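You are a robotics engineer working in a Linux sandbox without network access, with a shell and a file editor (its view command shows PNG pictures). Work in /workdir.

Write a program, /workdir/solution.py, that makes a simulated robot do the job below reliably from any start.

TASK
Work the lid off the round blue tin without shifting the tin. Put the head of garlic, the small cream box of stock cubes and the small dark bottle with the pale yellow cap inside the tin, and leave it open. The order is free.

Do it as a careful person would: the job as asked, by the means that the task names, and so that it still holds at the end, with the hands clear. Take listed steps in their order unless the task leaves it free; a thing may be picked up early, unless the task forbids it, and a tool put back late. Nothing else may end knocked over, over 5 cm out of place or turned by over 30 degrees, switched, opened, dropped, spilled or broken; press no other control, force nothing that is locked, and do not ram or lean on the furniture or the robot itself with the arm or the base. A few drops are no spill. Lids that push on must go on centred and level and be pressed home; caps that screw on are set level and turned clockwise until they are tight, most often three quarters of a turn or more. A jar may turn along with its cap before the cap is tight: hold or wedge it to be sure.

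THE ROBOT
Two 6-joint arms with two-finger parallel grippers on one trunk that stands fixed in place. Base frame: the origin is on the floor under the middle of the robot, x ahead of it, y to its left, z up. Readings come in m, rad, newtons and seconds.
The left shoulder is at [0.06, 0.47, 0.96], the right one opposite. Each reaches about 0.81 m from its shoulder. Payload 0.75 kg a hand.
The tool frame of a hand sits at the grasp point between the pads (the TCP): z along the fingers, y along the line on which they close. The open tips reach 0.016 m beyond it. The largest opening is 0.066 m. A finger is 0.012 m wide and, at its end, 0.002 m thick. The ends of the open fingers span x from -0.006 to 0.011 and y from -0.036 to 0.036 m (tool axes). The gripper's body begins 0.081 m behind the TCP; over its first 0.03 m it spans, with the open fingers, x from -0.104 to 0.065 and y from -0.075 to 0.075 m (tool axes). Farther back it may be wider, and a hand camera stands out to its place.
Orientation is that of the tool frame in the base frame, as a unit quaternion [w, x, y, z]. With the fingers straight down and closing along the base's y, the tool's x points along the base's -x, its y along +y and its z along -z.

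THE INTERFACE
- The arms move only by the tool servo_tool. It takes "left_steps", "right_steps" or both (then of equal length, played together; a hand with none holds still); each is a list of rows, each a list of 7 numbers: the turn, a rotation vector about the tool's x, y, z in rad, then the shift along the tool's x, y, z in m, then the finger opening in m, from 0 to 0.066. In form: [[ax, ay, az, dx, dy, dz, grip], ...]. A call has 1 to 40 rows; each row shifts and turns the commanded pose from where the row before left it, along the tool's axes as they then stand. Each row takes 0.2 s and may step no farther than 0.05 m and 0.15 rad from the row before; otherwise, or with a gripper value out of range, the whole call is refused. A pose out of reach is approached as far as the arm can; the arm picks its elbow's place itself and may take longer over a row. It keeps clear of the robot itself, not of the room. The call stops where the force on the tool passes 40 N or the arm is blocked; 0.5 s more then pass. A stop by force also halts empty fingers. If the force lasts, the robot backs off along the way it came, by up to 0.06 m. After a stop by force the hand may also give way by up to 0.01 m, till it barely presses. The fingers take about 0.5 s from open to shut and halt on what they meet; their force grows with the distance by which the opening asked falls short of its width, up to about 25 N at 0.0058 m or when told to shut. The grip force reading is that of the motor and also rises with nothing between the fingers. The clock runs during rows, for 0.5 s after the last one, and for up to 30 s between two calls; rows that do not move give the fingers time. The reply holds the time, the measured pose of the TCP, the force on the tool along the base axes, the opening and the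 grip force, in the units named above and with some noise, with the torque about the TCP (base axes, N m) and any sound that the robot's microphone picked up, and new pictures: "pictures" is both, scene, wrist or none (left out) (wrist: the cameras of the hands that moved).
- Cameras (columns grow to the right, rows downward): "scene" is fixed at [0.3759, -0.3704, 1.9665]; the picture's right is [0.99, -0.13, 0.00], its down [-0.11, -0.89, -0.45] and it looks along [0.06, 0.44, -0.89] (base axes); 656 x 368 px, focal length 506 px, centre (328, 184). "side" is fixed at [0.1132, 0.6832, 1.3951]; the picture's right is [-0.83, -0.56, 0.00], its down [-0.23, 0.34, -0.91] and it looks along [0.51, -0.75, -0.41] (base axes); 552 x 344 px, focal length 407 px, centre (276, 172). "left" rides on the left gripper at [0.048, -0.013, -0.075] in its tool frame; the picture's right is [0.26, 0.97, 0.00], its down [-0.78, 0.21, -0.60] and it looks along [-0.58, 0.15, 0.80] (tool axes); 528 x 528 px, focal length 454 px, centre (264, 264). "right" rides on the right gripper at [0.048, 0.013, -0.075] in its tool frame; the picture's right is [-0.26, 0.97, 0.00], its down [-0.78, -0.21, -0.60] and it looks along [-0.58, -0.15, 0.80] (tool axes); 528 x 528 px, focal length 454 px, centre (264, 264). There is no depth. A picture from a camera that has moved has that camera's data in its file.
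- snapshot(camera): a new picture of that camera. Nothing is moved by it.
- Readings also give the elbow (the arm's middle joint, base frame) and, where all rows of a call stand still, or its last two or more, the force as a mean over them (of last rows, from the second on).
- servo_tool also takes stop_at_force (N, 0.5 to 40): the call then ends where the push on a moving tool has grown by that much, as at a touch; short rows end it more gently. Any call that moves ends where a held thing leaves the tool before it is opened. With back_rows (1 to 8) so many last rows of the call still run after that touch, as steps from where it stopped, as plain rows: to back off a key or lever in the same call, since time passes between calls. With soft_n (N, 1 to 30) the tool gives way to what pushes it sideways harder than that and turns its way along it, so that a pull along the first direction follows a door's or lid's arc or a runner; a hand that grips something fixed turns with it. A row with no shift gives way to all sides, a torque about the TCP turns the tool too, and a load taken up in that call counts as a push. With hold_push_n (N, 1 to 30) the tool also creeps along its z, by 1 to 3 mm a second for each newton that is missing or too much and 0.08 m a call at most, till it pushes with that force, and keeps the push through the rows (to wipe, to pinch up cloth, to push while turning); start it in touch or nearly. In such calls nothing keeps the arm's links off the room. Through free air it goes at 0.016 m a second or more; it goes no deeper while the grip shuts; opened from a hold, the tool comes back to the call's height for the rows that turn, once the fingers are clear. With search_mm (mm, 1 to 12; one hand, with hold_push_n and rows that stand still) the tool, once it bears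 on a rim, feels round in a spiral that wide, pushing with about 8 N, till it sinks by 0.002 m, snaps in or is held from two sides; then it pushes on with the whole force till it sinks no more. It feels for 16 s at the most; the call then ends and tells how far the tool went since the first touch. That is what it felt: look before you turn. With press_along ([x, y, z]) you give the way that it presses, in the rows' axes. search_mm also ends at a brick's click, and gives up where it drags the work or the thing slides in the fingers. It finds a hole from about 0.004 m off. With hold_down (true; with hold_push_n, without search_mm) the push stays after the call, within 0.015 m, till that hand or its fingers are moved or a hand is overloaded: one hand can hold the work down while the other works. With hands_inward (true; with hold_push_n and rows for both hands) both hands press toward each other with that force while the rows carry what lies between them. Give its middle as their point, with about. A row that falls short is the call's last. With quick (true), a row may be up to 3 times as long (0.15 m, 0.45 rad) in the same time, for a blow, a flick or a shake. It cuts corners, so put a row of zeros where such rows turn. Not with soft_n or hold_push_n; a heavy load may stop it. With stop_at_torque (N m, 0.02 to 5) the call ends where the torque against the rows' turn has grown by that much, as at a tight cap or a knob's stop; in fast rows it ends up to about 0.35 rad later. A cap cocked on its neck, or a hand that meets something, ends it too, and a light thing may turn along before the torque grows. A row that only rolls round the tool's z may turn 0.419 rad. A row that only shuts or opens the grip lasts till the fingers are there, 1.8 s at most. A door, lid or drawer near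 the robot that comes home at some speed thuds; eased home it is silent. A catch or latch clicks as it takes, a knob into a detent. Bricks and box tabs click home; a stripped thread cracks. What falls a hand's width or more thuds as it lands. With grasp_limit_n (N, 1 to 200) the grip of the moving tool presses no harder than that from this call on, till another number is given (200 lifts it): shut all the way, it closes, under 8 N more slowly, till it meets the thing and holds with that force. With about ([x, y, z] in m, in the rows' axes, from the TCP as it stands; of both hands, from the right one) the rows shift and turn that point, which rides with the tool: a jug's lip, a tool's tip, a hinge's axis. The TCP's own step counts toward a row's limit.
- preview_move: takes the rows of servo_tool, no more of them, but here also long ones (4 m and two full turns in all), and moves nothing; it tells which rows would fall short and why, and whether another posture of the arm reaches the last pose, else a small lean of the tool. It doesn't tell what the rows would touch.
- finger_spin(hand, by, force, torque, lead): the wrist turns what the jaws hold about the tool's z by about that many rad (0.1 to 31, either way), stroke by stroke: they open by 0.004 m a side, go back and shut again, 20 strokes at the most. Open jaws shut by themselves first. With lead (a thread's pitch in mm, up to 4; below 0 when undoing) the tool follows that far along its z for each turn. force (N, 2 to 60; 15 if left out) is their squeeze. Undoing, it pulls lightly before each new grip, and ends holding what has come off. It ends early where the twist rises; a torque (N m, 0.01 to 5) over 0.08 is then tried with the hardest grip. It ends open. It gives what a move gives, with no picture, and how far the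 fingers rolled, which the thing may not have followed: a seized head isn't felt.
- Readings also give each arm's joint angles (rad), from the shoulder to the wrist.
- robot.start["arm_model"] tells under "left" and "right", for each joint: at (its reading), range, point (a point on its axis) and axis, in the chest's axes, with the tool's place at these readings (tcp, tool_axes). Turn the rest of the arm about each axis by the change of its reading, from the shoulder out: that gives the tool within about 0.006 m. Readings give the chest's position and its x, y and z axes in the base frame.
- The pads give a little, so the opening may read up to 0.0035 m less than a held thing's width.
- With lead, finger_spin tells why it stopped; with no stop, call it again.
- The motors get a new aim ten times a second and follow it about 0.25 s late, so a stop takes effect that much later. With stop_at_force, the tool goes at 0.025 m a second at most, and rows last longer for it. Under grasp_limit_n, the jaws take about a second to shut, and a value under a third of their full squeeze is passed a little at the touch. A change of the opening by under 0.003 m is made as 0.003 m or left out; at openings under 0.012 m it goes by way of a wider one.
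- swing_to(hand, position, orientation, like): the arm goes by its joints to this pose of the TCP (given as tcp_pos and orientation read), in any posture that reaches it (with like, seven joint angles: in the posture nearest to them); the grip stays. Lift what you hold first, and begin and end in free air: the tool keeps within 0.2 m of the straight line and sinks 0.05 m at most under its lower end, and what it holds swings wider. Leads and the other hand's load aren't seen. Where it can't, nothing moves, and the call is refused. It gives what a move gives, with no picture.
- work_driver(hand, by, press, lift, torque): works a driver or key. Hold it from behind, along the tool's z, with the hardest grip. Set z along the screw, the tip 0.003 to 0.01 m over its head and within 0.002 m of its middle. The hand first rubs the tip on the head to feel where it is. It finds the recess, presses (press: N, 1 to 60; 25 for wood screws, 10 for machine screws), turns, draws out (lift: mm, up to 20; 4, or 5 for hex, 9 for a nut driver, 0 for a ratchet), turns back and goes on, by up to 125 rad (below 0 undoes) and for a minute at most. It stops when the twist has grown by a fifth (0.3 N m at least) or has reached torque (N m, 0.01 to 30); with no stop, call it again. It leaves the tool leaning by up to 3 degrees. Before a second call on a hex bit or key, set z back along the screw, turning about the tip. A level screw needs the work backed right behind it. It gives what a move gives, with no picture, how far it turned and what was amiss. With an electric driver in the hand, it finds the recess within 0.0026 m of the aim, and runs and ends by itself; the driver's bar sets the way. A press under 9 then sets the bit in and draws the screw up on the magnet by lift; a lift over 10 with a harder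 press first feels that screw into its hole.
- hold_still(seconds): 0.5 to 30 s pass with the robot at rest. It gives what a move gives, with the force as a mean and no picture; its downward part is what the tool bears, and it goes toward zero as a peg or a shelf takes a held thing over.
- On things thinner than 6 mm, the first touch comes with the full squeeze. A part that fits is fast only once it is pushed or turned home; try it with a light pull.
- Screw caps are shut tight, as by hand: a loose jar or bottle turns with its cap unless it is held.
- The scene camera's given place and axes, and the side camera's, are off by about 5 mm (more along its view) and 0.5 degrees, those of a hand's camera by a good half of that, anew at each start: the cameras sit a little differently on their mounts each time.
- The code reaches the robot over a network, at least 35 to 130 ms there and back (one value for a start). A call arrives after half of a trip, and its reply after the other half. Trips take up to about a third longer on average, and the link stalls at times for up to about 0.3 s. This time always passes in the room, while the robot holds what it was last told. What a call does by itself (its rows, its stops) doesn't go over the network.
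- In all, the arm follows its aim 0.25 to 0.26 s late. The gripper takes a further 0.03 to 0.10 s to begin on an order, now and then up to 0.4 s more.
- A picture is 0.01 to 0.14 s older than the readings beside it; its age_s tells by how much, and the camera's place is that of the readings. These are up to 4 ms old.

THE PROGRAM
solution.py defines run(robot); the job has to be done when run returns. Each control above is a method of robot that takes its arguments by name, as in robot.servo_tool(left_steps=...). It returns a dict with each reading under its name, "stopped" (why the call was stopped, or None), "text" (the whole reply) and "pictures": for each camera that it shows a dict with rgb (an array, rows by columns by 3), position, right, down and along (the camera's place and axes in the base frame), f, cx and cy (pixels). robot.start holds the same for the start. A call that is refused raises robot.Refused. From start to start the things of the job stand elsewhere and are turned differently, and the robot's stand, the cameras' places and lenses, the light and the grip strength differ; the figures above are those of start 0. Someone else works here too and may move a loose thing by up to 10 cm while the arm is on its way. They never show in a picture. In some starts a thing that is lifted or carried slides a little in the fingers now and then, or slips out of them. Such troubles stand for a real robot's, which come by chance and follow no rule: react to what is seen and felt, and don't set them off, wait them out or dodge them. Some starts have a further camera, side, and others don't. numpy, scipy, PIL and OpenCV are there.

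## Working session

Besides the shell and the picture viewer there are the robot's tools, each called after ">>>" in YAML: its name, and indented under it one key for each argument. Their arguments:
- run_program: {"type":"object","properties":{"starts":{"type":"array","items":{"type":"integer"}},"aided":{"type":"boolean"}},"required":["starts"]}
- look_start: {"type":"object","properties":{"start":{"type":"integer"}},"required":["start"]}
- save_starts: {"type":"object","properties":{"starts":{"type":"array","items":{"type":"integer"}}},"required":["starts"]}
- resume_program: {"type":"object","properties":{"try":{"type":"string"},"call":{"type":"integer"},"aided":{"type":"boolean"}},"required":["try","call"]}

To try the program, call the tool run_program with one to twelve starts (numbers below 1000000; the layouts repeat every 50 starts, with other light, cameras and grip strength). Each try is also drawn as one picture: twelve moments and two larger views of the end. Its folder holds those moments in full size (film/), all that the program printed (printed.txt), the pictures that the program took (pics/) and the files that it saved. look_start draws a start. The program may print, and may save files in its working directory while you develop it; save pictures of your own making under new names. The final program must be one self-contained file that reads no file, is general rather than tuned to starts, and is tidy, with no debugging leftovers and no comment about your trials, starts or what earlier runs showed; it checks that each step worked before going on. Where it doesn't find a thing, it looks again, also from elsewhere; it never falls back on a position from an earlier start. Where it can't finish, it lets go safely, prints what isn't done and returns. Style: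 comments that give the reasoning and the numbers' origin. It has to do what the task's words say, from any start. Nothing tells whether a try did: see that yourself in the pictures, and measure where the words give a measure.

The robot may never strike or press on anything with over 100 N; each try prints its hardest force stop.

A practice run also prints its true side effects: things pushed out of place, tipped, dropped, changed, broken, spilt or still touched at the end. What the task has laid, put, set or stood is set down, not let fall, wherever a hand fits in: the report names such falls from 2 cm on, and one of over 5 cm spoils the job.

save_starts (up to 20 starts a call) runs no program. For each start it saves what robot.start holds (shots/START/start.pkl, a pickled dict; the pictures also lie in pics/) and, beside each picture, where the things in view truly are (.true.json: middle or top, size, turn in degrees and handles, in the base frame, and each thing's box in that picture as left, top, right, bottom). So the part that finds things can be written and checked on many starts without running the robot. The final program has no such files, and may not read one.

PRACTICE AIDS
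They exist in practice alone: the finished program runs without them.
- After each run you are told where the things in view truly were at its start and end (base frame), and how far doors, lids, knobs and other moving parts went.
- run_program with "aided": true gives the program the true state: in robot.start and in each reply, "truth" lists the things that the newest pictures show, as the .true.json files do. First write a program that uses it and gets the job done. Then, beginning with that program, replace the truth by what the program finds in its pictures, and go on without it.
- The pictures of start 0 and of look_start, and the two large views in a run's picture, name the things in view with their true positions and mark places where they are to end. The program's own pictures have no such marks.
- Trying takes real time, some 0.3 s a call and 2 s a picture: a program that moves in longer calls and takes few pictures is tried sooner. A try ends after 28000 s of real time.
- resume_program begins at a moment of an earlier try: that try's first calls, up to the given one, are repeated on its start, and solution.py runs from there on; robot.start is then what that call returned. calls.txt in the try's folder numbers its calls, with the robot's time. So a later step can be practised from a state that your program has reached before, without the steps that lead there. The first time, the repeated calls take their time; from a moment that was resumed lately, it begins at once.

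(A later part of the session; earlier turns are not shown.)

```bash
cd /workdir && cat src/c_things.py src/d_plan.py
```

```text
# -------------------------------------------------------------------------------- the things

def placed(points, pos, heading):
    """Where points of a body lie, for each of an array of places and headings."""
    return pos[:, None] + np.asarray(points) @ np.swapaxes(about(2, heading), 1, 2)


def coloured(view, points, yellow, red, leeway):
    """Whether the points are well lit and have these tints, give or take a camera's cast."""
    off = np.abs(view.at(view.yellow, points) - yellow) + np.abs(view.at(view.red, points) - red)
    return share(off, leeway + 0.15, leeway) * share(view.at(view.light, points), -1.1, -0.7)


def on_counter(view, ring):
    """1 where most of the ring is beige counter, down to 0.5 where none of it is."""
    beige = np.minimum(view.at(view.warm, ring), 0.2 * view.at(view.light, ring) + 0.25)
    return 0.5 + 0.5 * ramp(share(beige, 0.02, 0.1), 0.2, 0.7)


def pale_cap(view, centres):
    """Whether there is a blob of the cap's size that is a lighter yellow than all round it."""
    inner, outer = view.halo(centres, 0.0075), view.halo(centres, 0.015)
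    paleness = view.light + 1.5 * np.minimum(view.yellow, 0.4) - 2 * np.abs(view.red - 0.07)
    return (share(view.at(paleness, inner) - view.at(paleness, outer), 0.05, 0.3)
            * coloured(view, inner, 0.25, 0.07, 0.33))


class Thing:
    """A thing in one of the ways that it can rest: how it looks, and how it is taken.

    match() scores places from 0 to 1 by comparing the picture just inside and just outside the
    outline that the thing would have there. grasps() lists poses of the hand with their costs.
    Its colours are those of the pictures, in the logarithms of View.
    """

    period = 0.0                        # the turn after which it looks the same; 0 if round
    doubt = 0.0                         # taken off the score of a way to rest that is unusual
    depths = ((0.0, 0.0),)              # how much deeper the fingers may go, each with its cost
    tips, tip_cost = (0.0,), 0.0        # how far it may be tipped when set down (rad)
    asides = np.arange(-0.4, 0.41, 0.2)  # how far the hand may be turned in the tin (rad)
    hovers = (0.0,)                     # how far short of the floor, where the hand won't fit
    slot_cost, crowding = 15.0, 10.0    # costs a metre: off its slot, and toward the jars

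    def __init__(self, pos, heading=0.0, score=0.0, error=None):
        self.pos, self.heading, self.score = np.array(pos, float), heading, score
        self.error = error      # the covariance of its place as seen from above

    def misfit(self, seen):
        """How many standard deviations a sighting is off; endless for another shape or turn."""
        twist = (seen.heading - self.heading) % self.period if self.period else 0.0
        if type(seen) is not type(self) or min(twist, self.period - twist) > 0.2:
            return np.inf
        off = (seen.pos - self.pos)[:2]
        return np.sqrt(off @ np.linalg.solve(self.error + seen.error, off))

    def merge(self, seen):
        """Take a sighting in, each with the weight that its error gives it."""
        gain = self.error @ np.linalg.inv(self.error + seen.error)
        self.pos[:2] += gain @ (seen.pos - self.pos)[:2]
        self.heading, self.error = seen.heading, self.error - gain @ self.error

    def solid(self):
        return Solid(self.pos, self.radius, self.pos[2] + self.height)

    def held(self, pos, axes):
        """Its middle and its hull in the axes of a hand that shuts on it; the jaws centre it."""
        middle = ((self.pos - pos) @ axes) * [1, 0, 1]
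        return middle, middle + self.hull @ about(2, self.heading).T @ axes

    def resting(self, axes):
        """The best axes to set it down with, for a hand that took it with these."""
        return axes


class Knob(Thing):
    """The lid's chrome knob. The lid's top is what it stands on."""

    height, width, squeeze, release = KNOB_HEIGHT, 0.020, 200, 0.05
    hold = np.array([0.002, 0.0, 0.007])    # its place between the pads, in tool axes

    @classmethod
    def match(cls, view, pos, heading, inside):
        """A spot that is less blue than the lid all round it."""
        inner, outer = (view.halo(pos + 0.002 * UP, radius) for radius in (0.006, 0.014))
        return share(view.at(view.yellow, inner) - view.at(view.yellow, outer), 0.1, 0.35)


class Garlic(Thing):
    height, radius, width, squeeze, release = 0.023, 0.025, 0.046, 14, 0.057
    hull = rings([(0.01, -0.023), (0.02, -0.016), (0.024, -0.004), (0.02, 0.009),
                  (0.004, 0.023)], 10)
    openings, depths = ((OPEN, 0.0),), ((0.004, 0.0), (0.0, 1.0))
    slot, tilts = np.radians(240), np.r_[0.2:0.95:0.1, 0.97, 1.03]
    tips, tip_cost = np.arange(0.1, -0.66, -0.05), 0.5
    hovers = 0.0, 0.005, 0.01, 0.015, 0.025, 0.035

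    @classmethod
    def match(cls, view, pos, heading, inside):
        """A plain pinkish ball: less yellow than the counter, redder and lighter than the tin."""
        core, inner, outer = (view.halo(pos, r) for r in (0.008, 0.0175, 0.028))

        def fall(image, a=inner, b=outer):
            return view.at(image, a) - view.at(image, b)

        if inside:
            edge = 0.5 * fall(view.red) + 0.2 * np.clip(fall(view.light), -0.3, 0.3)
        else:
            edge = 0.25 * np.clip(fall(view.light), 0.0, 0.2) - fall(view.yellow)
        uneven = np.abs(fall(view.warm, core, inner)) + 0.12 * np.abs(fall(view.light, core, inner))
        score = share(edge, 0.015, 0.07) * share(uneven, 0.13, 0.055)
        score *= coloured(view, core, 0.02, 0.05, 0.15)
        return score if inside else score * on_counter(view, view.halo(pos, 0.042))

    def grasps(self, reach, tilt, depth):
        """Round its widest part, from any side."""
        aside, roll = grid(np.arange(-0.9, 0.91, 0.15), np.arange(-1.2, 1.21, 0.4))
        axes = tool_axes(reach.heading(self.pos) + aside, tilt, roll)
        pos = self.pos - 0.002 * UP - axes @ [0.002, 0, 0.009 - depth]
        return pos, axes, 0.5 * aside ** 2 + roll ** 2


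class Bar(Thing):
    """A thing that is longer than it is wide, and is taken across from above."""

    tilts, sways = np.arange(0.0, 0.85, 0.1), np.arange(-0.4, 0.41, 0.05)
    tips, tip_cost = (0.0, -0.07, 0.07, -0.14, 0.14), 3.0
    hovers = 0.0, 0.005, 0.01, 0.015, 0.025

    def __init_subclass__(cls):
        cls.half = np.array(cls.half)
        cls.width, cls.height = 2 * cls.half[1], cls.half[2]
        if "hull" not in vars(cls):
            cls.hull = np.array(grid([-1, -0.5, 0, 0.5, 1], [-1, 1], [-1, 0, 1])).T * cls.half
        # The jaws open less, at a cost, where a finger has to get in beside the tin.
        cls.openings = [(min(cls.width + spare, OPEN), cost)
                        for spare, cost in ((0.028, 0.0), (0.018, 1.0), (0.012, 3.0))]
        cls.release = min(cls.width + 0.012, OPEN)

    def solid(self):
        return Solid(self.pos, 0.0, self.pos[2] + self.height, self.half[:2], self.heading)

    def grasps(self, reach, tilt, depth):
        flip, sway, ahead = grid([0, np.pi], self.sways, [0, 0.008, -0.008, 0.016])
        heading = self.heading + flip
        axes = about(2, heading) @ about(0, sway) @ tool_axes(0.0, tilt)
        point = (self.pos + about(2, self.heading) @ self.handle() - depth * UP
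                 + ahead[:, None] * about(2, heading)[..., 0])
        aside = 1 - np.cos(heading - reach.heading(self.pos))
        return point - axes @ [0.002, 0, 0.007], axes, 8 * np.abs(sway) + aside + 20 * np.abs(ahead)


class Box(Bar):
    half, period = (0.035, 0.015, 0.025), np.pi
    squeeze, depths = 12, ((0.008, 0.0), (0.0, 1.5))
    slot, slot_cost = np.radians(115), 40.0

    def handle(self):
        return (self.height - 0.008) * UP

    @classmethod
    def match(cls, view, pos, heading, inside):
        """The top face: a white oblong, with letters along its middle. All four sides have to
        show, and no white may lie farther out, or part of a larger face would pass for it."""
        steps = np.linspace(-0.8, 0.8, 4)
        edge = np.array([[x, y, 1] for y in (-1, 1) for x in steps]
                        + [[x, y, 1] for x in (-1, 1) for y in steps])
        inner, *outer = (placed(edge * cls.half + out * np.trunc(edge) * [1, 1, 0], pos, heading)
                         for out in (-0.0035, 0.0035, 0.009, 0.016))
        fall = view.at(view.white, inner) - np.fmax.reduce(view.at(view.white, np.array(outer)))
        sides = share(fall.reshape(-1, 4, 4), 0.02, 0.2)
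        middle = placed([[x, 0, 1] * cls.half for x in np.linspace(-0.6, 0.6, 12)], pos, heading)
        letters = share(np.abs(np.diff(view.at(view.white, middle))), 0.02, 0.1)
        score = 0.7 * sides.mean(axis=1) + 0.3 * sides.min(axis=1)
        score *= (0.7 + 0.3 * ramp(letters, 0.05, 0.4)) * coloured(view, inner, 0.06, 0.05, 0.2)
        return score if inside else score * on_counter(view, outer[-1])


class FlatBox(Box):
    half, doubt = (0.035, 0.025, 0.015), 0.03
    depths = ((0.002, 0.0),)


class TallBox(Box):
    half, doubt = (0.025, 0.015, 0.035), 0.08


class Bottle(Thing):
    """Upright it is taken by its cap, which stays above the tin's rim when it is set down."""

    height, radius, width, squeeze, release = 0.055, 0.019, 0.021, 200, 0.042
    hull = rings([(0.019, z) for z in (-0.055, -0.035, -0.012, 0.015)] + [(0.0105, 0.055)], 10)
    openings = ((0.048, 0.0),)
    slot, tilts, crowding = 0.0, np.arange(0.3, 1.4, 0.05), 60.0
    tips, tip_cost = (0.0, -0.05, 0.05), 20.0

    @classmethod
    def match(cls, view, pos, heading, inside):
        """A pale yellow cap over dark contents; close by and aslant also the label's edges."""
        cap, contents = pos + 0.049 * UP, pos + 0.018 * UP
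        pale, dark, around = (view.at(view.light, view.halo(*ring))
                              for ring in ((cap, 0.0075), (contents, 0.013), (contents, 0.025)))
        score = pale_cap(view, cap) * ramp(share(pale - dark, 0.3, 0.7), 0.1, 0.6)
        score *= 0.4 + 0.6 * ramp(share(around - dark, 0.1, 0.5), 0.1, 0.6)

        toward = view.eye - pos
        facing = np.arctan2(toward[:, 1], toward[:, 0])

        def band(z):
            arc = [0.019 * level(a) + z * UP for a in np.linspace(-0.8, 0.8, 7)]
            return view.at(view.light, placed(arc, pos, facing))

        label = share(band(0.006) - band(0.014), 0.1, 0.6)
        if not inside:
            label = (label + share(band(-0.032) - band(-0.042), 0.1, 0.6)) / 2
        shown = ramp(apart(view.eye, pos) / np.abs(toward[:, 2]), 0.25, 0.6) * (toward[:, 2] < 0.5)
        return score * (1 - 0.5 * shown * ramp(label, 0.7, 0.1))

    def grasps(self, reach, tilt, depth):
        aside = np.arange(-0.8, 0.81, 0.1)
        axes = tool_axes(reach.heading(self.pos) + aside, tilt)
        return self.pos + 0.046 * UP - axes @ [0.002, 0, 0.002], axes, 0.5 * aside ** 2


class LyingBottle(Bar):
    """The bottle after a fall. It is taken round its label and laid into the tin."""

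    half, hull = (0.055, 0.019, 0.019), Bottle.hull @ about(1, np.pi / 2).T
    period, doubt = 2 * np.pi, 0.15
    squeeze, slot, slot_cost = 200, 0.0, 5.0
    tilts, sways = np.arange(0.0, 1.15, 0.1), np.arange(-0.9, 0.91, 0.05)
    tips, tip_cost, hovers = np.arange(0.3, -0.61, -0.15), 0.5, (0.0, 0.008, 0.016, 0.028)
    asides = np.arange(-1.2, 1.21, 0.2)

    def handle(self):
        return np.array([-0.012, 0.0, 0.002])

    def grasps(self, reach, tilt, depth):
        """Far off and across the reach, it takes a hand that leans well to the side. That stops
        where its lower fingertip meets the counter, and is no use short of the bottle's axis."""
        pos, axes, cost = super().grasps(reach, tilt, depth)
        lowest = carried(hand_points(self.width + 0.006), pos, axes)[..., 2].min(axis=1)
        short = np.maximum(COUNTER - lowest, 0) / -axes[:, 2, 2]
        return pos - short[:, None] * axes[..., 2], axes, cost + 300 * short + HOPELESS * (short > 0.01)

    def resting(self, axes):
        """It is round, so the hand may turn about its axis till the jaws are level."""
        sway = np.arctan(axes[2, 1] / (axes[:, 1] @ level(self.heading + np.pi / 2)))
        return turn(-sway * level(self.heading)) @ axes

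    @classmethod
    def match(cls, view, pos, heading, inside):
        """From foot to cap: dark, light label, dark, and the pale yellow cap. The stripes have
        to run right across the side that faces the camera, and the dark foot to end there."""
        axis = about(2, heading)[..., 0]
        side = np.cross(axis, view.eye - pos)
        side /= np.linalg.norm(side, axis=1, keepdims=True)
        front = np.cross(side, axis)

        def light(x, radius=0.019, angles=(-0.85, -0.3, 0.3, 0.85)):
            out = np.cos(angles)[:, None] * front[:, None] + np.sin(angles)[:, None] * side[:, None]
            return view.at(view.light, (pos + x * axis)[:, None] + radius * out)

        # The contents lie 2 mm inside the glass; the label's upper end has some dark print.
        foot, band = light(-0.048, 0.017), light(0.016, 0.017)
        stripes = light(-0.031) - foot, np.fmax(light(0.005), light(-0.002)) - band
        lines = share(np.stack(stripes, axis=-1), 0.15, 0.6)
        beside = share(light(-0.048, 0.026, (-1.6, -1.5, 1.5, 1.6)) - foot, 0.15, 0.6)
        score = 0.6 * lines.mean(axis=1) + 0.25 * lines.min(axis=1) + 0.15 * beside
        score *= ramp(pale_cap(view, pos + 0.048 * axis), 0.1, 0.7)
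        ring = placed(rings([(1.0, 0.0)], 14) * [0.075, 0.04, 0.0], pos, heading)
        return score if inside else score * on_counter(view, ring)


# The box needs the most room and goes first. The bottle stands above the rim and goes last.
KINDS = {"box of stock cubes": (Box, FlatBox, TallBox),
         "head of garlic": (Garlic,),
         "small bottle": (Bottle, LyingBottle)}


def search(view, shape, around, radius, floor=COUNTER, count=4):
    """The places within radius that look most like the shape, best first."""
    inside = floor == TIN_FLOOR
    steps = np.arange(-radius, radius + 1e-6, 0.005 if radius > 0.02 else 0.003)
    dx, dy = grid(steps, steps)
    pos = at_height(around, floor + shape.height) + np.c_[dx, dy, 0 * dx]
    # Only what lies before the robot and within 0.8 m of a shoulder can be fetched.
    near = np.minimum(*(apart(pos, shoulder) for shoulder in SHOULDER.values())) < 0.8
    pos = pos[(np.hypot(dx, dy) <= radius) & (pos[:, 0] > 0.22) & near]
    if not len(pos):
        return []
    headings = np.radians(np.arange(0, max(round(np.degrees(shape.period)), 1), 15))
    scores = np.array([shape.match(view, pos, np.full(len(pos), heading), inside)
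                       for heading in headings])
    left, found = scores.max(axis=0), []
    fine = np.arange(-0.006, 0.0061, 0.0015)
    dx, dy, twist = grid(fine, fine, np.arange(-0.2, 0.21, 0.05) if shape.period else [0.0])
    while len(found) < count and left.max() > 0.15:
        k = np.argmax(left)
        middle, heading = pos[k], headings[np.argmax(scores[:, k])]
        left[apart(pos, middle) < 0.03] = 0
        # The score is flat within a few millimetres of the true place: take that flat's middle.
        for _ in range(2):
            trial = middle + np.c_[dx, dy, 0 * dx]
            score = shape.match(view, trial, heading + twist, inside)
            weight = np.exp((score - score.max()) / 0.04)
            middle = np.average(trial, axis=0, weights=weight)
            heading += np.average(twist, weights=weight)
        found.append(shape(middle, heading, score.max() - shape.doubt, view.error(middle)))
    return sorted(found, key=lambda thing: -thing.score)


def find(view, shapes, around, radius, least, floor=COUNTER):
    """Sightings of any of the shapes that score at least so much, best first."""
    found = [thing for shape in shapes for thing in search(view, shape, around, radius, floor)]
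    return sorted((thing for thing in found if thing.score >= least), key=lambda t: -t.score)


# ------------------------------------------------------------------------------- the planning

def along(corners, spacing):
    """Points along a line through the corners."""
    corners = np.asarray(corners, float)
    return np.vstack([np.linspace(a, b, int(np.linalg.norm(b - a) / spacing) + 2)[:-1]
                      for a, b in zip(corners, corners[1:])] + [corners[-1:]])


# The edges of one half of the hand that can come near something, in tool axes: from the
# gripper's given sizes and from its pictures. The finger's are those of shut jaws.
FINGER_EDGES = np.vstack([
    along([[0.009, 0.003, 0.016], [0.019, 0.019, -0.035], [0.028, 0.019, -0.06]], 0.009),
    along([[-0.003, 0.003, 0.016], [-0.019, 0.019, -0.035], [-0.03, 0.019, -0.06]], 0.012),
    along([[0.009, 0.0, 0.016], [0.028, 0.0, -0.058]], 0.009)])
BODY_EDGES = np.vstack([
    along([[0.03, 0.0, -0.075], [0.03, 0.075, -0.075], [-0.03, 0.075, -0.075]], 0.015),
    along([[0.04, 0.025, -0.073], [0.065, 0.025, -0.078], [0.065, 0.008, -0.078]], 0.012),
    along([[0.065, 0.02, -0.095], [0.065, 0.02, -0.14], [0.04, 0.02, -0.22]], 0.025),
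    along([[-0.05, 0.03, -0.085], [-0.11, 0.03, -0.095], [-0.11, 0.03, -0.14]], 0.02)])
# A load is carried this far above what it passes, as it may slide by 2 cm in the fingers.
HEADROOM = 0.027
HOPELESS = 40.0


def hand_points(opening):
    half = np.vstack([FINGER_EDGES + [0, opening / 2, 0], BODY_EDGES])
    return np.vstack([half, half * [1, -1, 1]])


class Solid:
    """Something that stands on the counter: a rounded rectangle up to a height. A hollow one
    is a wall 24 mm thick, so that a hand which cuts through it has points well inside it."""

    def __init__(self, centre, radius, top, half=(0.0, 0.0), heading=0.0, hollow=False):
        self.centre, self.radius, self.top = np.asarray(centre)[:2], radius, top
        self.half, self.heading, self.hollow = half, heading, hollow

    def distance(self, points):
        x, y = points[..., 0] - self.centre[0], points[..., 1] - self.centre[1]
        if any(self.half):
            cos, sin, _ = level(self.heading)
            x, y = (np.maximum(np.abs(cos * x + sin * y) - self.half[0], 0),
                    np.maximum(np.abs(cos * y - sin * x) - self.half[1], 0))
        side, above = np.sqrt(x * x + y * y) - self.radius, points[..., 2] - self.top
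        if self.hollow:
            side = np.abs(side + 0.012) - 0.012
        return np.where((side > 0) & (above > 0), np.sqrt(side * side + above * above),
                        np.maximum(side, above))


def carried(points, pos, axes):
    """Where points given in tool axes lie, for each of an array of poses."""
    return pos[..., None, :] + points @ np.swapaxes(axes, -1, -2)


def room(points, solids):
    """The least distance to any solid, for each entry along the first axis."""
    points = points.reshape(len(points), -1, 3)
    return np.min([solid.distance(points).min(axis=1) for solid in solids], axis=0)


def tightness(gap):
    """What a gap costs. Poses are good to about 3 mm, so the cost rises steeply below 1 cm."""
    return (np.exp(np.minimum((0.008 - gap) / 0.004, 12))
            + 0.5 * np.exp(-np.maximum(gap, 0) / 0.02))


def poses_of(way, k):
    return list(zip(way[0][k], way[1][k]))


class Planner:
    """Weighs ways to bring one thing into the tin. A way that would touch something, or that
    leaves the arm's reach, costs more than HOPELESS."""

    def __init__(self, thing, tin, solids, shunned):
        self.thing, self.tin, self.shunned = thing, tin, shunned
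        self.outside = solids + [Solid(tin, TIN_RADIUS, RIM)]
        self.inside = [solid for solid in solids if apart(solid.centre, tin) < TIN_RADIUS
                       or solid.top > RIM] + [Solid(tin, TIN_RADIUS + 0.022, RIM, hollow=True)]
        line = np.linspace(thing.pos, tin, 20)
        passed = [solid.top for solid in self.outside if solid.distance(line).min() < 0.07]
        self.rise = max(passed) + HEADROOM - COUNTER

    def whole_move(self, arms):
        """The pick that is cheapest together with the put that it leads to, or None."""
        picks = []
        for choices in itertools.product(STRETCHES, self.thing.openings, self.thing.depths):
            (stretch, opening, depth), tolls = zip(*choices)
            for arm, tilt in itertools.product(arms, self.thing.tilts):
                picks += self.pick(arm, stretch, tilt, depth, opening, sum(tolls))
        best, limit, tried = None, HOPELESS, set()
        for pick in sorted(picks, key=lambda pick: pick.cost):
            grasp = pick.arm.side, pick.poses[-1][0].round(4).tobytes()
            put = grasp not in tried and self.put(pick.arm, pick.poses[-1], limit - pick.cost)
            tried.add(grasp)
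            if put:
                best, limit = pick, pick.cost + put.cost
        return best

    def pick(self, arm, stretch, tilt, depth, opening, toll):
        """The best way down to the thing and up with it for one tilt of the hand, if any."""
        thing, reach = self.thing, Reach(arm, stretch)
        pos, axes, cost = thing.grasps(reach, tilt, depth)
        fine = reach.covers(pos, axes) & reach.covers(pos + 0.012 * UP, axes)
        if not fine.any():
            return []
        pos, axes, cost = pos[fine, None], axes[fine, None], cost[fine]
        # The way in starts 7.5 cm back, where the camera has the whole thing in view.
        back = axes @ [0.012, 0.0, -0.075] * [[1.0], [0.4], [0.0]] + np.outer([0, 0.008, 0], UP)
        down = reach.pull_in(pos + back, axes)
        over = reach.pull_in(down[0][:, :1] + np.outer([0.05, 0.0], UP), down[1][:, :1])
        up = reach.pull_in(pos + np.outer([0, 0.012, 0.03, 0.06, 0.09, self.rise], UP), axes)
        hand = np.concatenate([carried(hand_points(OPEN), *over),
                               carried(hand_points(opening), *down),
                               carried(hand_points(thing.width), *up)], axis=1)
        load = thing.pos + thing.hull @ about(2, thing.heading).T + (up[0] - pos)[:, 2:, None]
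        gap = np.minimum(room(hand, self.outside), hand[..., 2].min(axis=(1, 2)) - COUNTER + 0.004)
        # The jars and the cooker at the back are not known one by one. So no part of the hand
        # should get much farther back than the thing itself.
        behind = np.maximum(hand[..., 0].max(axis=(1, 2)) - thing.pos[0] - 0.03, 0)
        cost = (cost + toll + tightness(gap) + tightness(room(load, self.outside) + 0.008)
                + thing.crowding * behind + HOPELESS * ~reach.covers(*down).all(axis=1))
        k = np.argmin(cost)
        return [SimpleNamespace(arm=arm, poses=poses_of(down, k), lift=poses_of(up, k)[1:],
                                opening=opening, cost=cost[k])]

    def put(self, arm, grasp, limit=HOPELESS):
        """The best way down into the tin for a hand that shut in the pose grasp; None if it
        costs more than limit."""
        best = None
        for stretch, toll in STRETCHES:
            put = toll < limit and self.put_within(Reach(arm, stretch), grasp, toll, limit)
            if put and put.cost < limit:
                best, limit = put, put.cost
        return best

    def put_within(self, reach, grasp, toll, limit):
        thing, tin = self.thing, self.tin
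        middle, body = thing.held(*grasp)
        radius, angle, aside, tip, hover = grid(
            np.arange(0.0, 0.06, 0.011), thing.slot + np.radians(np.arange(-120, 121, 15)),
            thing.asides, range(len(thing.tips)), thing.hovers)
        spot = tin + radius[:, None] * np.c_[np.cos(angle), np.sin(angle), 0 * angle]
        resting = thing.resting(grasp[1])
        facing = np.arctan2(-resting[0, 1], resting[1, 1])
        tipped = about(1, -np.asarray(thing.tips)) @ about(2, -facing) @ resting
        spot[:, 2] = TIN_FLOOR + hover - (tipped[:, 2] @ (body - middle).T).min(axis=1)[tip]
        # How far it sinks when let go. 2 cm already count as a fall, so it gets dear before that.
        drop = np.maximum(spot[:, 2] - TIN_FLOOR - thing.height, hover)
        cost = (toll + thing.tip_cost * np.abs(thing.tips)[tip] + 0.5 * aside ** 2
                + 150 * drop + 700 * np.maximum(drop - 0.015, 0) + HOPELESS * 2 * (drop > 0.038)
                + thing.slot_cost * apart(spot, tin + 0.05 * level(thing.slot))
                + sum(6 * ramp(apart(spot, place), 0.025, 0.0) for place in self.shunned))
        spot, aside, tip, hover, cost = (v[cost < limit] for v in (spot, aside, tip, hover, cost))
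        heading = reach.heading(spot) + aside
        axes = about(2, heading) @ tipped[tip]
        pos = spot - axes @ middle
        keep = np.flatnonzero(reach.covers(pos + 0.015 * UP, axes))
        if not len(keep):
            return None
        # Only the places with most room at the bottom are worth checking all the way down.
        hand = hand_points(thing.release)
        for thinned, count in ((7, 600), (1, 60)):
            first = cost[keep] + sum(
                tightness(room(carried(points[::thinned], pos[keep], axes[keep]), self.inside))
                for points in (hand, body))
            keep = keep[np.argsort(first)[:count]]
        rises = np.outer([self.rise + COUNTER - TIN_FLOOR, 0.085, 0.06, 0.04, 0.02, 0.0], UP)
        way = reach.lean(pos[keep, None] + rises, axes[keep, None])
        gaps = [room(carried(points, *way), self.inside) for points in (hand, body)]
        cost = (cost[keep] + tightness(gaps[0]) + tightness(gaps[1])
                + HOPELESS * ~reach.covers(*way).all(axis=1))
        k = np.argmin(cost)
        end = type(thing)(at_height(spot[keep[k]], TIN_FLOOR + thing.height),
                          thing.heading + heading[keep[k]] - facing)
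        return SimpleNamespace(poses=poses_of(way, k), hover=hover[keep[k]], end=end, cost=cost[k])
```

```bash
cd /workdir && cat src/e_job.py
```

```text
# ---------------------------------------------------------------------------------- the moves

# Heights of the TCP that clear the tin and the things, and also the tallest jar (1.16).
TRAVEL, OVERVIEW = 1.09, 1.19


def viewpoint(arm, point, distance, tilt=0.1, aside=0.0, lowest=1.06):
    """A pose from which the hand's camera sees the point in the part of its picture that the
    fingers leave free. It is tilted more, or turned less aside, only as far as it takes to be
    in reach and in front of the trunk."""
    reach, side = Reach(arm), np.sign(SHOULDER[arm.side][1])
    part, tilt = grid(np.linspace(1, 0, 4), np.arange(tilt, 0.9, 0.03))
    axes = tool_axes(reach.heading(point) + part * aside, tilt)
    eye, ray = axes @ [0.048, -0.013 * side, -0.075], axes @ [-0.41, 0.105 * side, 0.906]
    distance = np.maximum(distance, (point[2] - eye[:, 2] - lowest) / ray[:, 2])
    pos = point - eye - distance[:, None] * ray
    cost = tilt - part + 10 * np.maximum(0.2 - pos[:, 0], 0)
    k = np.argmin(np.where(reach.covers(pos, axes), cost, 10 - tilt + part))
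    return reach.pull_in(pos[k], axes[k])


def travel(arm, pose):
    """Go to the pose; unless it is close by, go up first and cross at a safe height."""
    here, reach = arm.pose(), Reach(arm, STRETCHES[1][0])
    ends = [here, pose] if apart(here[0], pose[0]) > 0.02 else []
    way = [reach.pull_in(at_height(pos, TRAVEL), axes) for pos, axes in ends if pos[2] < TRAVEL]
    arm.follow(way + [pose], 0.04)


def look_at(arm, point, distance, **options):
    travel(arm, viewpoint(arm, point, distance, **options))
    return arm.look()


def parking(arm):
    """Short of the counter and out to the side, where the scene camera looks past the arm."""
    pos = np.array([0.27, 0.52 * np.sign(SHOULDER[arm.side][1]), 1.17])
    return pos, tool_axes(Reach(arm).heading(pos), 0.15)


def park(arm):
    if apart(arm.pose()[0], parking(arm)[0]) > 0.04:
        travel(arm, parking(arm))
    if arm.opening != OPEN:
        arm.grip(OPEN)


def retreat(arm, way):
    """Back up along a way that was followed down."""
    height = arm.pose()[0][2]
    arm.follow([pose for pose in way[::-1] if pose[0][2] > height + 0.005], 0.015)


def set_down(arm, way, beyond=0.003):
    """Follow a way down till something touches, and say how far above its end that was.

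    Forces drown in the joints' friction, but the arm is soft: at the touch the hand simply
    stays behind its command. So the last 4 cm go in steps of 4 mm. Friction alone can swallow
    a step, so the earlier the hand stalls, the more steps it takes to believe it.
    """
    end, axes = way[-1]
    high = [pose for pose in way if pose[0][2] > end[2] + 0.035]
    for pose in high:
        arm.follow([pose], 0.015)
        if arm.pose()[0][2] > pose[0][2] + 0.014:
            return arm.pose()[0][2] - end[2]
    height, stalls = arm.settle(high)[2] + high[-1][0][2] - end[2], 0
    low = way[len(high) - 1:] + [(end - beyond * UP, axes)]
    for pose in (pose for a, b in zip(low, low[1:]) for pose in between(a, b, 0.0042, 1.0)):
        if pose[0][2] - end[2] < height - 0.002:
            arm.creep(pose)
            before, height = height, arm.pose()[0][2] - end[2]
            stalls = stalls + 1 if before - height < 0.0018 else 0
            if stalls > (height > 0.003) + int(height > 0.012):
                break
    return height


def let_go(arm, opening, way):
    """Take the push off first, or the hand would sink as the fingers open."""
    arm.follow([arm.pose()])
    arm.grip(opening)
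    retreat(arm, way)


def straight_down(arm, pose):
    reach = Reach(arm, STRETCHES[-1][0])
    return [reach.pull_in(pose[0] + rise * UP, pose[1]) for rise in (0.07, 0.04, 0.02)] + [pose]


def put_back(arm):
    """Return a load to where it was taken, crossing at the height that it was lifted to."""
    (way, opening), (pos, axes) = arm.way_back, arm.pose()
    if np.linalg.norm(pos - way[-1][0]) < 0.04:
        arm.follow(way[-1:], 0.005)
    else:
        arm.follow([Reach(arm, STRETCHES[1][0]).pull_in(at_height(pos, way[0][0][2]), axes)])
        set_down(arm, way)
    let_go(arm, opening, way)


# ------------------------------------------------------------------------------------ the job

class Job:
    def __init__(self, robot):
        self.robot = robot
        self.left, self.right = self.arms = Arm(robot, "left"), Arm(robot, "right")
        self.tin = None         # the middle of its rim, once the arms are calibrated on it
        self.lid = None         # the middle of its top, once it lies on the counter
        self.guesses = {}       # for each thing outside the tin, where the scene camera sees it
        self.inside = {}        # the things in the tin
        self.refuted = []       # guesses that a hand's camera or fingers did not bear out
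        self.missed = []        # places where the closest look did not show the thing
        self.shunned = []       # places where the way down with a load was blocked
        self.fallen = set()     # things that left the fingers over the tin
        self.failures = Counter()

    def other(self, arm):
        return self.left if arm is self.right else self.right

    def missing(self):
        return [name for name in KINDS if name not in self.inside]

    def shapes(self, name):
        """A thing is also looked for on its side once something has gone wrong with it."""
        return KINDS[name] if self.failures[name] else KINDS[name][:1]

    def scene(self):
        return View(self.robot.snapshot(camera="scene")["pictures"]["scene"])

    def overlook(self):
        """A scene picture with the arms out of the way."""
        for arm in self.arms:
            park(arm)
        return self.scene()

    def sweep(self):
        """Pictures of the counter from high up, for what the scene camera does not show."""
        for arm, places in ((self.left, (0.38, 0.18, 0.0)), (self.right, (-0.3, -0.1))):
            park(self.other(arm))
            for y in places:
                point = np.array([0.52, y, COUNTER])
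                yield look_at(arm, point, 0.42, lowest=OVERVIEW)

    def guess(self, view):
        for name in self.missing():
            found = find(view, self.shapes(name), self.tin, 0.5, least=0.4)
            self.guesses[name] = self.likeliest(found)

    def likeliest(self, found):
        def doubt(thing):
            return 0.3 * sum(apart(thing.pos, place) < 0.025 for place in self.refuted)
        beside = [thing for thing in found if apart(thing.pos, self.tin) > TIN_RADIUS + 0.008]
        return sorted(beside, key=lambda thing: doubt(thing) - thing.score)

    def solids(self, but=None):
        """What stands about, leaving out the sightings of the thing that is to be moved."""
        things = [found[0] for found in self.guesses.values() if found and found[0].score > 0.55]
        solids = [thing.solid() for thing in things + list(self.inside.values())
                  if but is None or apart(thing.pos, but.pos) > 0.035]
        if self.lid is not None:
            solids.append(Solid(self.lid, LID_RADIUS, self.lid[2] + 0.02))
        return solids

    # ---- finding the tin

    def locate_lid(self, z):
        centre = find_lid(self.overlook(), z)
        if centre is None:
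            found = (find_lid(view, z) for view in self.sweep())
            centre = next((centre for centre in found if centre is not None), None)
        if centre is None:
            raise Trouble("the blue lid is nowhere to be seen")
        return centre

    def get_ready(self):
        """Find the tin, and calibrate both arms on its lid from three sides."""
        centre = self.locate_lid(LID_TOP)
        for arm in self.arms[::-1]:
            sides = (0.26, 0.3, 0.45), (0.26, 0.3, -0.45), (0.27, 0.0, 0.0)
            views = [look_at(arm, centre, distance, tilt=tilt, aside=aside, lowest=TRAVEL)
                     for distance, tilt, aside in sides]
            arm.eye_error = find_eye_error(views)
            for view in views:
                arm.place(view)
                view.hide_fingers(arm.width)
            if not calibrate(arm, views, centre):
                raise Trouble(f"the {arm.side} hand's pictures of the lid do not agree")
            park(arm)
        if apart(self.locate_lid(LID_TOP), centre) > 0.015:
            raise Trouble("the tin was moved while the arms were calibrated on it")
        self.tin = centre

    # ---- the lid

    def spot_for_lid(self):
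        """A bare place left of the tin, no nearer to the counter's edge and far from things."""
        scene = self.overlook()
        self.guess(scene)
        close = look_at(self.left, at_height(self.tin + [0.02, 0.45, 0], COUNTER), 0.42)
        dx, dy = grid(np.arange(-0.02, 0.061, 0.02), np.arange(0.24, 0.541, 0.02))
        spots = at_height(self.tin, COUNTER) + np.c_[dx, dy, 0 * dx]
        disc = spots[:, None] + rings([(r, 0.0) for r in (0.03, 0.06, 0.09, 0.115)], 24)
        clear = (bare(scene, disc) | bare(close, disc)).mean(axis=1)
        gap = room(spots, self.solids() + [Solid(self.tin, TIN_RADIUS, RIM)]) - LID_RADIUS
        cost = 20 * (1 - clear) + tightness(gap - 0.02) + 5 * ramp(gap, 0.12, 0.0) + dy - dx
        cost += sum(10 * ramp(apart(spots, place), 0.1, 0.0) for place in self.shunned)
        return spots[np.argmin(cost)]

    def take_knob(self, lid):
        """Shut the left hand on the knob, with the fingers as upright as the reach allows."""
        arm, reach = self.left, Reach(self.left)
        # The lid's outline gives the place to 3 mm, which beats a flat view along its line.
        knob = Knob(lid + KNOB_HEIGHT * UP, error=np.eye(2) * 0.003 ** 2)
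        axes = tool_axes(reach.heading(lid), np.arange(0.2, 1.01, 0.02))
        fine = reach.covers(knob.pos - axes @ Knob.hold + 0.035 * UP, axes)
        axes = axes[np.argmax(np.r_[fine[:-1], True])]
        above = knob.pos - axes @ (Knob.hold + [-0.005, 0, 0.04]) + 0.01 * UP, axes
        travel(arm, above)
        seen = search(arm.look(), Knob, knob.pos, 0.03, floor=lid[2], count=1)
        if not seen or seen[0].score < 0.35 or apart(seen[0].pos, knob.pos) > 0.02:
            raise Trouble("the knob is not where the lid was seen")
        knob.merge(seen[0])
        # The tips end on the lid. Coming straight down, they cannot push the tin along.
        way = straight_down(arm, (knob.pos - axes @ Knob.hold, axes))
        if set_down(arm, way, 0.0) > 0.007:
            retreat(arm, way)
            raise Trouble("the fingers do not get down to the knob")
        arm.follow([arm.pose()])
        arm.way_back = way, Knob.release
        arm.grip(0.0, grasp_limit_n=Knob.squeeze)
        if abs(arm.width - Knob.width) > 0.006:
            let_go(arm, OPEN, way)
            raise Trouble("the fingers did not shut on the knob")
        return arm.pose()

    def loose(self):
        """The lid pops as it leaves its seat, and snaps if it goes back into it."""
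        return self.left.heard.rfind("pop") > self.left.heard.rfind("snap")

    def work_loose(self, pose):
        """Pull slowly and straight up, so that the tin stays put. If the lid does not come
        free, go back down and rock it a little before the next pull."""
        arm = self.left
        for rock in (0.0, 0.04, 0.07):
            for angle in (rock, -rock, 0.0) if rock else ():
                arm.follow([(pose[0] + 0.004 * UP, pose[1] @ about(0, angle))])
            arm.follow([(pose[0] + 0.03 * UP, pose[1])], 0.003)
            if self.loose():
                return
            arm.follow([pose], 0.003)
        raise Trouble("the lid does not come off")

    def carry_lid(self, lid, grasp, spot):
        """The way from over the tin down to the spot. The lid has to stay level, so the hand
        keeps its tilt; it turns along with the arm only as far as its wrist stays bent."""
        reach = Reach(self.left, STRETCHES[1][0])
        # The lid's skirt passes 3.5 cm over the bottle, the tallest of the things.
        top = reach.pull_in(grasp[0] + 0.075 * UP, grasp[1])
        for part in np.linspace(1, 0, 6):
            turned = about(2, part * (reach.heading(spot) - reach.heading(lid)))
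            pos, axes = spot + LID_SKIRT * UP + turned @ (grasp[0] - lid), turned @ grasp[1]
            way = [top, (at_height(pos, top[0][2]), axes)] + straight_down(self.left, (pos, axes))
            if all(reach.covers(*pose) for pose in way):
                break
        return way

    def open_tin(self):
        arm, lid = self.left, self.tin
        if self.failures["lid"]:
            # The lid may have come down anywhere, and the tin may have been moved.
            loose = self.loose()
            if loose and blueness(self.overlook(), self.tin) < 0.1:
                self.lid = self.locate_lid(COUNTER + LID_SKIRT)
                return
            lid = self.locate_lid(LID_TOP)
            fit = fit_lid(look_at(arm, lid, 0.3), lid, rise=0.03 * loose, tip=0.3 * loose)
            lid = fit.pos if fit.quality > 0.4 else lid
            self.tin = self.tin if loose else lid
        spot = self.spot_for_lid()
        grasp = self.take_knob(lid)
        way = self.carry_lid(lid, grasp, spot)
        try:
            self.work_loose(grasp)
            arm.follow(way[:1], 0.02)
            if not arm.holds():
                raise Trouble("the knob slipped out of the fingers")
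        except Trouble:
            if not arm.holds():
                let_go(arm, OPEN, way[:1])
            raise
        arm.follow(way[1:2])
        # The draining board's rim and a slide in the fingers make it touch up to 2.5 cm early.
        if set_down(arm, way[2:]) > 0.025:
            self.shunned.append(spot)
            raise Trouble("something lies where it was to be laid")
        let_go(arm, Knob.release, way[2:])
        self.lid = spot + LID_SKIRT * UP

    # ---- the things

    def check_tin(self, view):
        """Make sure that the tin is open, and follow it if it has been moved."""
        if blueness(view, self.tin) > 0.6:
            self.lid = None
            raise Trouble("the lid still covers the tin")
        centre = find_tin(view, self.tin)
        if centre is not None and apart(centre, self.tin) > 0.008:
            for thing in self.inside.values():
                thing.pos += centre - self.tin
            self.tin = centre

    def confirm(self, arm, name, guess):
        """The thing as two pictures from the hand agree on it, or None.

        The first is taken from above the jars, since the scene camera can mistake their caps
        for things, and from the side away from the tin, which gives the second a different
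        line of sight: a likeness at another height, as on a jar's label, shifts between the two.
        A clear sighting up to 12 cm off is the thing, moved by someone.
        """
        def sightings(view):
            return [seen for seen in find(view, self.shapes(name), place, 0.12, least=0.45)
                    if (seen.score > 0.7 or apart(seen.pos, place) < 0.03)
                    and apart(seen.pos, self.tin) > TIN_RADIUS]

        def merit(seen):
            return seen.score + 0.1 * (type(seen) is type(guess))

        park(self.other(arm))
        reach, place = Reach(arm), guess.pos
        for _ in range(2):
            away = np.sign(reach.heading(self.tin) - reach.heading(place))
            firsts = sightings(look_at(arm, place, 0.36, aside=0.45 * away, lowest=OVERVIEW))
            if not firsts:
                return None
            place = max(firsts, key=merit).pos
            seconds = sightings(look_at(arm, place, 0.27))
            pairs = [(a, b) for a in firsts for b in seconds if a.misfit(b) < 1.8]
            if pairs:
                thing, second = max(pairs, key=lambda pair: merit(pair[0]) + pair[1].score)
                thing.merge(second)
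                return thing
            place = seconds[0].pos if seconds else place
        return None

    def planner(self, thing):
        return Planner(thing, self.tin, self.solids(but=thing), self.shunned)

    def locate(self, name, guesses):
        """The first of the guesses that proves right, with the plan for picking it up."""
        for guess in guesses[:3]:
            rough = self.planner(guess).whole_move(self.arms)
            arm = rough.arm if rough else self.left if guess.pos[1] > 0 else self.right
            thing = self.confirm(arm, name, guess)
            if thing is None and guess.score > 0.65:
                # A jar may hide it from this hand.
                arm = self.other(arm)
                thing = self.confirm(arm, name, guess)
            if thing is None:
                self.refuted.append(guess.pos)
                continue
            planner = self.planner(thing)
            pick = planner.whole_move([arm]) or planner.whole_move([self.other(arm)])
            if pick is None:
                raise Trouble(f"there is no safe way to bring the {name} from where it is")
            if pick.arm is not arm:
                park(arm)
            return thing, pick
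        return None

    def look_inside(self, name, first, expected=None):
        """The thing as it lies in the tin, or None. The near wall hides part of the floor from
        either hand, so the other one looks too if need be."""
        others = [thing for other, thing in self.inside.items() if other != name]
        for arm in sorted(self.arms, key=lambda arm: arm is not first):
            park(self.other(arm))
            view = look_at(arm, at_height(self.tin, 0.96), 0.30, lowest=TRAVEL)
            shapes = [type(expected)] if expected else self.shapes(name)
            for seen in find(view, shapes, self.tin, 0.075, least=0.35, floor=TIN_FLOOR):
                if ((seen.score > 0.55 or expected and apart(seen.pos, expected.pos) < 0.025)
                        and all(apart(seen.pos, thing.pos) > 0.03 for thing in others)):
                    return seen
        return None

    def pick_up(self, name, thing, pick):
        arm = pick.arm
        travel(arm, pick.poses[0])
        arm.allow_for(pick.poses[0])
        planned = thing.pos.copy()
        seen = search(arm.look(), type(thing), planned, 0.02, count=1)
        if seen and seen[0].score > 0.3 and thing.misfit(seen[0]) < 2.5:
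            thing.merge(seen[0])
        elif all(apart(planned, place) > 0.012 for place in self.missed):
            # If it is found here again, it had not been moved but is hard to see from close by.
            self.missed.append(planned)
            raise Trouble(f"the {name} is no longer where it was seen")
        pick.poses, pick.lift = ([(pos + thing.pos - planned, axes) for pos, axes in poses]
                                 for poses in (pick.poses, pick.lift))
        arm.grip(pick.opening)
        try:
            arm.follow(pick.poses[1:], 0.012)
            if arm.settle(pick.poses)[2] > 0.007:
                raise Trouble(f"the fingers do not get down to the {name}")
            arm.way_back = pick.lift[:0:-1] + [arm.pose()], pick.opening
            arm.grip(0.0, grasp_limit_n=thing.squeeze)
            if abs(arm.width - thing.width) > 0.007:
                self.refuted.append(planned)
                raise Trouble(f"the fingers shut to {arm.width * 1000:.0f} mm, not on the {name}")
        except Trouble:
            let_go(arm, pick.opening, pick.poses)
            raise
        return arm.pose()

    def put_in(self, name, thing, pick, grasp):
        """Carry the thing over and set it down in the tin."""
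        arm, way = pick.arm, []
        try:
            put = self.planner(thing).put(arm, grasp, limit=2 * HOPELESS)
            if put is None:
                raise Trouble(f"there is no room for the {name} in the tin")
            arm.follow(pick.lift, 0.02)
            arm.follow(put.poses[:1])
            if not arm.holds():
                raise Trouble(f"the {name} slipped out of the fingers")
            arm.allow_for(put.poses[0])
            way = put.poses
            # What has slid in the fingers touches up to 3 cm early; higher up it is in the way.
            if set_down(arm, way, 0.0 if put.hover else 0.003) > 0.03:
                self.shunned.append(put.end.pos)
                raise Trouble(f"the way down into the tin is blocked for the {name}")
        except Trouble:
            if not arm.holds():
                if apart(arm.pose()[0], self.tin) < TIN_RADIUS + 0.05:
                    self.fallen.add(name)
                arm.grip(thing.release)
            retreat(arm, way)
            raise
        let_go(arm, thing.release, way)
        return put.end

    def bring(self, name):
        view = self.overlook()
        self.check_tin(view)
        self.guess(view)
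        found = self.locate(name, self.guesses[name])
        if found is None and name in self.fallen and (seen := self.look_inside(name, self.left)):
            del self.guesses[name]
            self.inside[name] = seen
            return
        if found is None:
            seen = [thing for view in self.sweep()
                    for thing in find(view, self.shapes(name), self.tin, 0.5, least=0.5)]
            found = self.locate(name, self.likeliest(seen))
        if found is None:
            raise Trouble("it is nowhere to be seen")
        thing, pick = found
        end = self.put_in(name, thing, pick, self.pick_up(name, thing, pick))
        del self.guesses[name]
        self.inside[name] = end
        pick.arm.grip(OPEN)
        seen = self.look_inside(name, pick.arm, end)
        if seen:
            self.inside[name] = seen
        else:
            print(f"The {name} was set down in the tin, but the pictures do not show it clearly.")

    # ---- the whole

    def next_step(self):
        """What is to be dealt with next; a thing that keeps failing lets the others go first."""
        if self.tin is None:
            return "tin", self.get_ready
        if self.lid is None:
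            return "lid", self.open_tin
        name = min(self.missing(), key=lambda name: self.failures[name] // 3, default=None)
        return name, lambda: self.bring(name)

    def unfold(self):
        """Bring both arms into the posture that all further moves keep."""
        for arm in self.arms:
            try:
                arm.swing(*parking(arm))
            except self.robot.Refused:
                travel(arm, parking(arm))

    def attempt(self, name, step):
        """Try a step, after putting back what a failed one has left in a hand."""
        try:
            for arm in self.arms:
                if arm.holds():
                    put_back(arm)
            step()
        except (Trouble, self.robot.Refused) as trouble:
            self.failures[name] += 1
            print(f"Trouble with the {name}: {trouble}.")
            return False
        return True

    def do(self):
        self.attempt("arms", self.unfold)
        while True:
            name, step = self.next_step()
            if name is None or self.failures[name] >= 6:
                break
            self.attempt(name, step)
        for _ in range(3):
            if self.attempt("arms", self.overlook):
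                break
        undone = ["the tin is not open"] * (self.lid is None)
        undone += [f"the {name} is not in the tin" for name in self.missing()]
        print("Not done: " + ", ".join(undone) + "." if undone else "Done.")


def run(robot):
    Job(robot).do()
```

```bash
cd /workdir && cat /tmp/edit1.py | head -20; cat dev/inject.py; cat dev/hooks.py | head -80; cat dev/patch.py
```

```text
import re
def sub(path, old, new, count=1):
    s = open(path).read()
    assert s.count(old) >= 1, (path, old)
    assert count != 1 or s.count(old) == 1, (path, old, s.count(old))
    open(path, 'w').write(s.replace(old, new))

# ---- arm
sub('src/b_arm.py', '''        self.opening, self.heard = OPEN, ""
''', '''        self.opening, self.heard = OPEN, ""
        self.way_back = None    # for a load: the way down to where it was taken, and the opening
''')
sub('src/b_arm.py', '''                raise Trouble(f"the {self.side} arm stopped: {stop.split(';')[0]}")''',
 '''                reason = stop.split(";")[0].split("): ")[-1]
                raise Trouble(f"the {self.side} arm stopped: {reason}")''')

# ---- vision
sub('src/c_vision.py', '''        return centres[:, None] + radius * (np.cos(a) * across[:, None] + np.sin(a) * other[:, None])''',
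 '''        ring = np.cos(a) * across[:, None] + np.sin(a) * other[:, None]
        return centres[:, None] + radius * ring''')


# ---- dev: pretend that each way down is blocked once
_SEEN = set()
@_wrap(None, 'set_down')
def _w(f, arm, way, *a):
    import inspect
    callers = [x.function for x in inspect.stack(0)]
    key = None
    if 'put_back' not in callers and 'take_knob' not in callers:
        key = 'lid' if 'open_tin' in callers else CUR[0]
    if key and key not in _SEEN:
        _SEEN.add(key); arm.follow([p for p in way if p[0][2] > way[-1][0][2] + 0.035], 0.015); dbg('INJECT', key); return 0.04
    return f(arm, way, *a)


# ======== development hooks (not part of the final program) ========
import pickle as _pk, time as _tm
np.set_printoptions(precision=4, suppress=True, linewidth=220)
LOG = []; TRUTH = {}; _F = open('dbg.txt', 'w'); CLOCK = [0]
def dbg(*a): print(f'[{CLOCK[0]:.0f}]', *a, file=_F, flush=True)
def mm(x): return np.round(np.asarray(x) * 1000, 1)
def _truth(r):
    t = r.get('truth')
    if t is None: return {}
    if isinstance(t, dict): t = t['things']
    t = {o['name']: o for o in t}; TRUTH.update(t); return t
class Spy:
    def __init__(s, robot):
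        s._r = robot; s.start = robot.start; s.Refused = robot.Refused; _truth(robot.start); s.reply = robot.start
    def __getattr__(s, n):
        f = getattr(s._r, n)
        def g(**k):
            r = f(**k); t = _truth(r)
            if 'clock' in r: CLOCK[0] = r['clock']; s.reply = r
            if r.get('stopped'): dbg('STOP', n, r['stopped'])
            if 'heard' in r.get('text', ''): dbg('HEARD', [l for l in r['text'].split('\n') if 'heard' in l])
            if n == 'snapshot':
                import inspect
                LOG.append(dict(cam=k['camera'], pic=r['pictures'][k['camera']], T=t, clock=CLOCK[0], tag='>'.join(f.function for f in inspect.stack(0)[1:7][::-1] if not f.function.startswith('_') and f.function not in ('look', '<lambda>', 'do', 'run', '<module>')),
                                last={a: b for a, b in s.reply.items() if a not in ('pictures', 'truth', 'text', 'arm_model')}))
            return r
        return g
_look = Arm.look
def look(self):
    v = _look(self); LOG[-1].update(offset=self.offset.copy(), shift=self.shift.copy(), eye_error=self.eye_error.copy(), joints=self.joints.copy(), width=self.width); return v
Arm.look = look
_follow = Arm.follow
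def follow(self, poses, *a, **k):
    ok = _follow(self, poses, *a, **k); p, R = self.pose()
    if not len(poses): return
    dbg('  go', self.side[0], mm(poses[-1][0]), 'tilt', round(float(np.degrees(np.arccos(-R[2, 2])))), 'err', mm(p - poses[-1][0]), np.round(np.degrees(turn_between(poses[-1][1], R)), 1), 'trim', mm(self.trim[:3]), 'w', self.width)
    return ok
Arm.follow = follow
_creep = Arm.creep
def creep(self, pose):
    _creep(self, pose); dbg('  cr', self.side[0], mm(pose[0]), 'err', mm(self.pose()[0] - pose[0]))
Arm.creep = creep
TN = dict(zip(KINDS, ('box of stock cubes', 'head of garlic', 'bottle of vanilla essence')))
SH = [np.zeros(3)]
def _tp(name):
    o = TRUTH.get(TN.get(name, name)); return np.array(o['centre'], float) + SH[0] if o else np.full(3, np.nan)
def _wrap(owner, name):
    def deco(w):
        f = getattr(owner, name) if owner else globals()[name]
        def _g(*a, **k): return w(f, *a, **k)
        setattr(owner, name, _g) if owner else globals().__setitem__(name, _g)
    return deco
@_wrap(Job, 'get_ready')
def _w(f, s):
    f(s)
    if 'lid' in TRUTH: SH[0] = (s.tin - TRUTH['lid']['centre']) * [1, 1, 0]
    dbg('READY', mm(s.tin), 'scene err', mm(SH[0]), [(round(a.miss, 2), np.degrees(a.offset).round(1), mm(a.shift)) for a in s.arms])
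@_wrap(Job, 'spot_for_lid')
def _w(f, s):
    r = f(s); dbg('SPOT', mm(r - s.tin)); return r
@_wrap(None, 'search')
def _w(f, view, shape, around, radius, *a, **k):
    r = f(view, shape, around, radius, *a, **k)
    n = [n for n in KINDS if shape in KINDS[n]]; t = _tp(n[0] if n else 'lid')
    dbg('  see', len(LOG) - 1, shape.__name__, radius, [(round(float(x.score), 2), mm(x.pos - t)[:2].tolist()) for x in r[:3]]); return r
@_wrap(None, 'fit_tin')
def _w(f, view, centre):
    r = f(view, centre); dbg('  tin', len(LOG) - 1, round(float(r.quality), 2), mm(r.pos - centre), 'blue', blueness(view, centre).round(2)); return r
@_wrap(Job, 'pick_up')
def _w(f, s, name, thing, pick):
    dbg('PICK', name, pick.arm.side, 'cost', round(pick.cost, 1), 'gap', mm(pick.gap), 'open', mm(pick.opening), 'err', mm(thing.pos - _tp(name)))
    r = f(s, name, thing, pick); dbg('GOT', name, 'err', mm(thing.pos - _tp(name)), 'w', pick.arm.width); return r
@_wrap(Job, 'put_in')
def _w(f, s, name, thing, pick, grasp):
    CUR[:] = name, s
    r = f(s, name, thing, pick, grasp); dbg('PUT', name, mm(r.pos - s.tin)); return r
CUR = []
@_wrap(None, 'set_down')
"""Adds dev-only fields to the source text."""
def patch(s):
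    for old, new in (("opening=opening, cost=cost[k])]", "opening=opening, cost=cost[k], gap=gap[k])]"),
                     ("end=end, cost=cost[k])", "end=end, cost=cost[k], gap=min(gaps[0][k], gaps[1][k]), drop=spot[keep[k], 2] - end.pos[2])"),
                     ("    return pixels_off < 4.0", "    arm.miss = pixels_off\n    return pixels_off < 4.0")):
        assert s.count(old) == 1, old
        s = s.replace(old, new)
    return s
if __name__ == '__main__':
    p = '/workdir/solution.py'; s = patch(open(p).read()); open(p, 'w').write(s)
```

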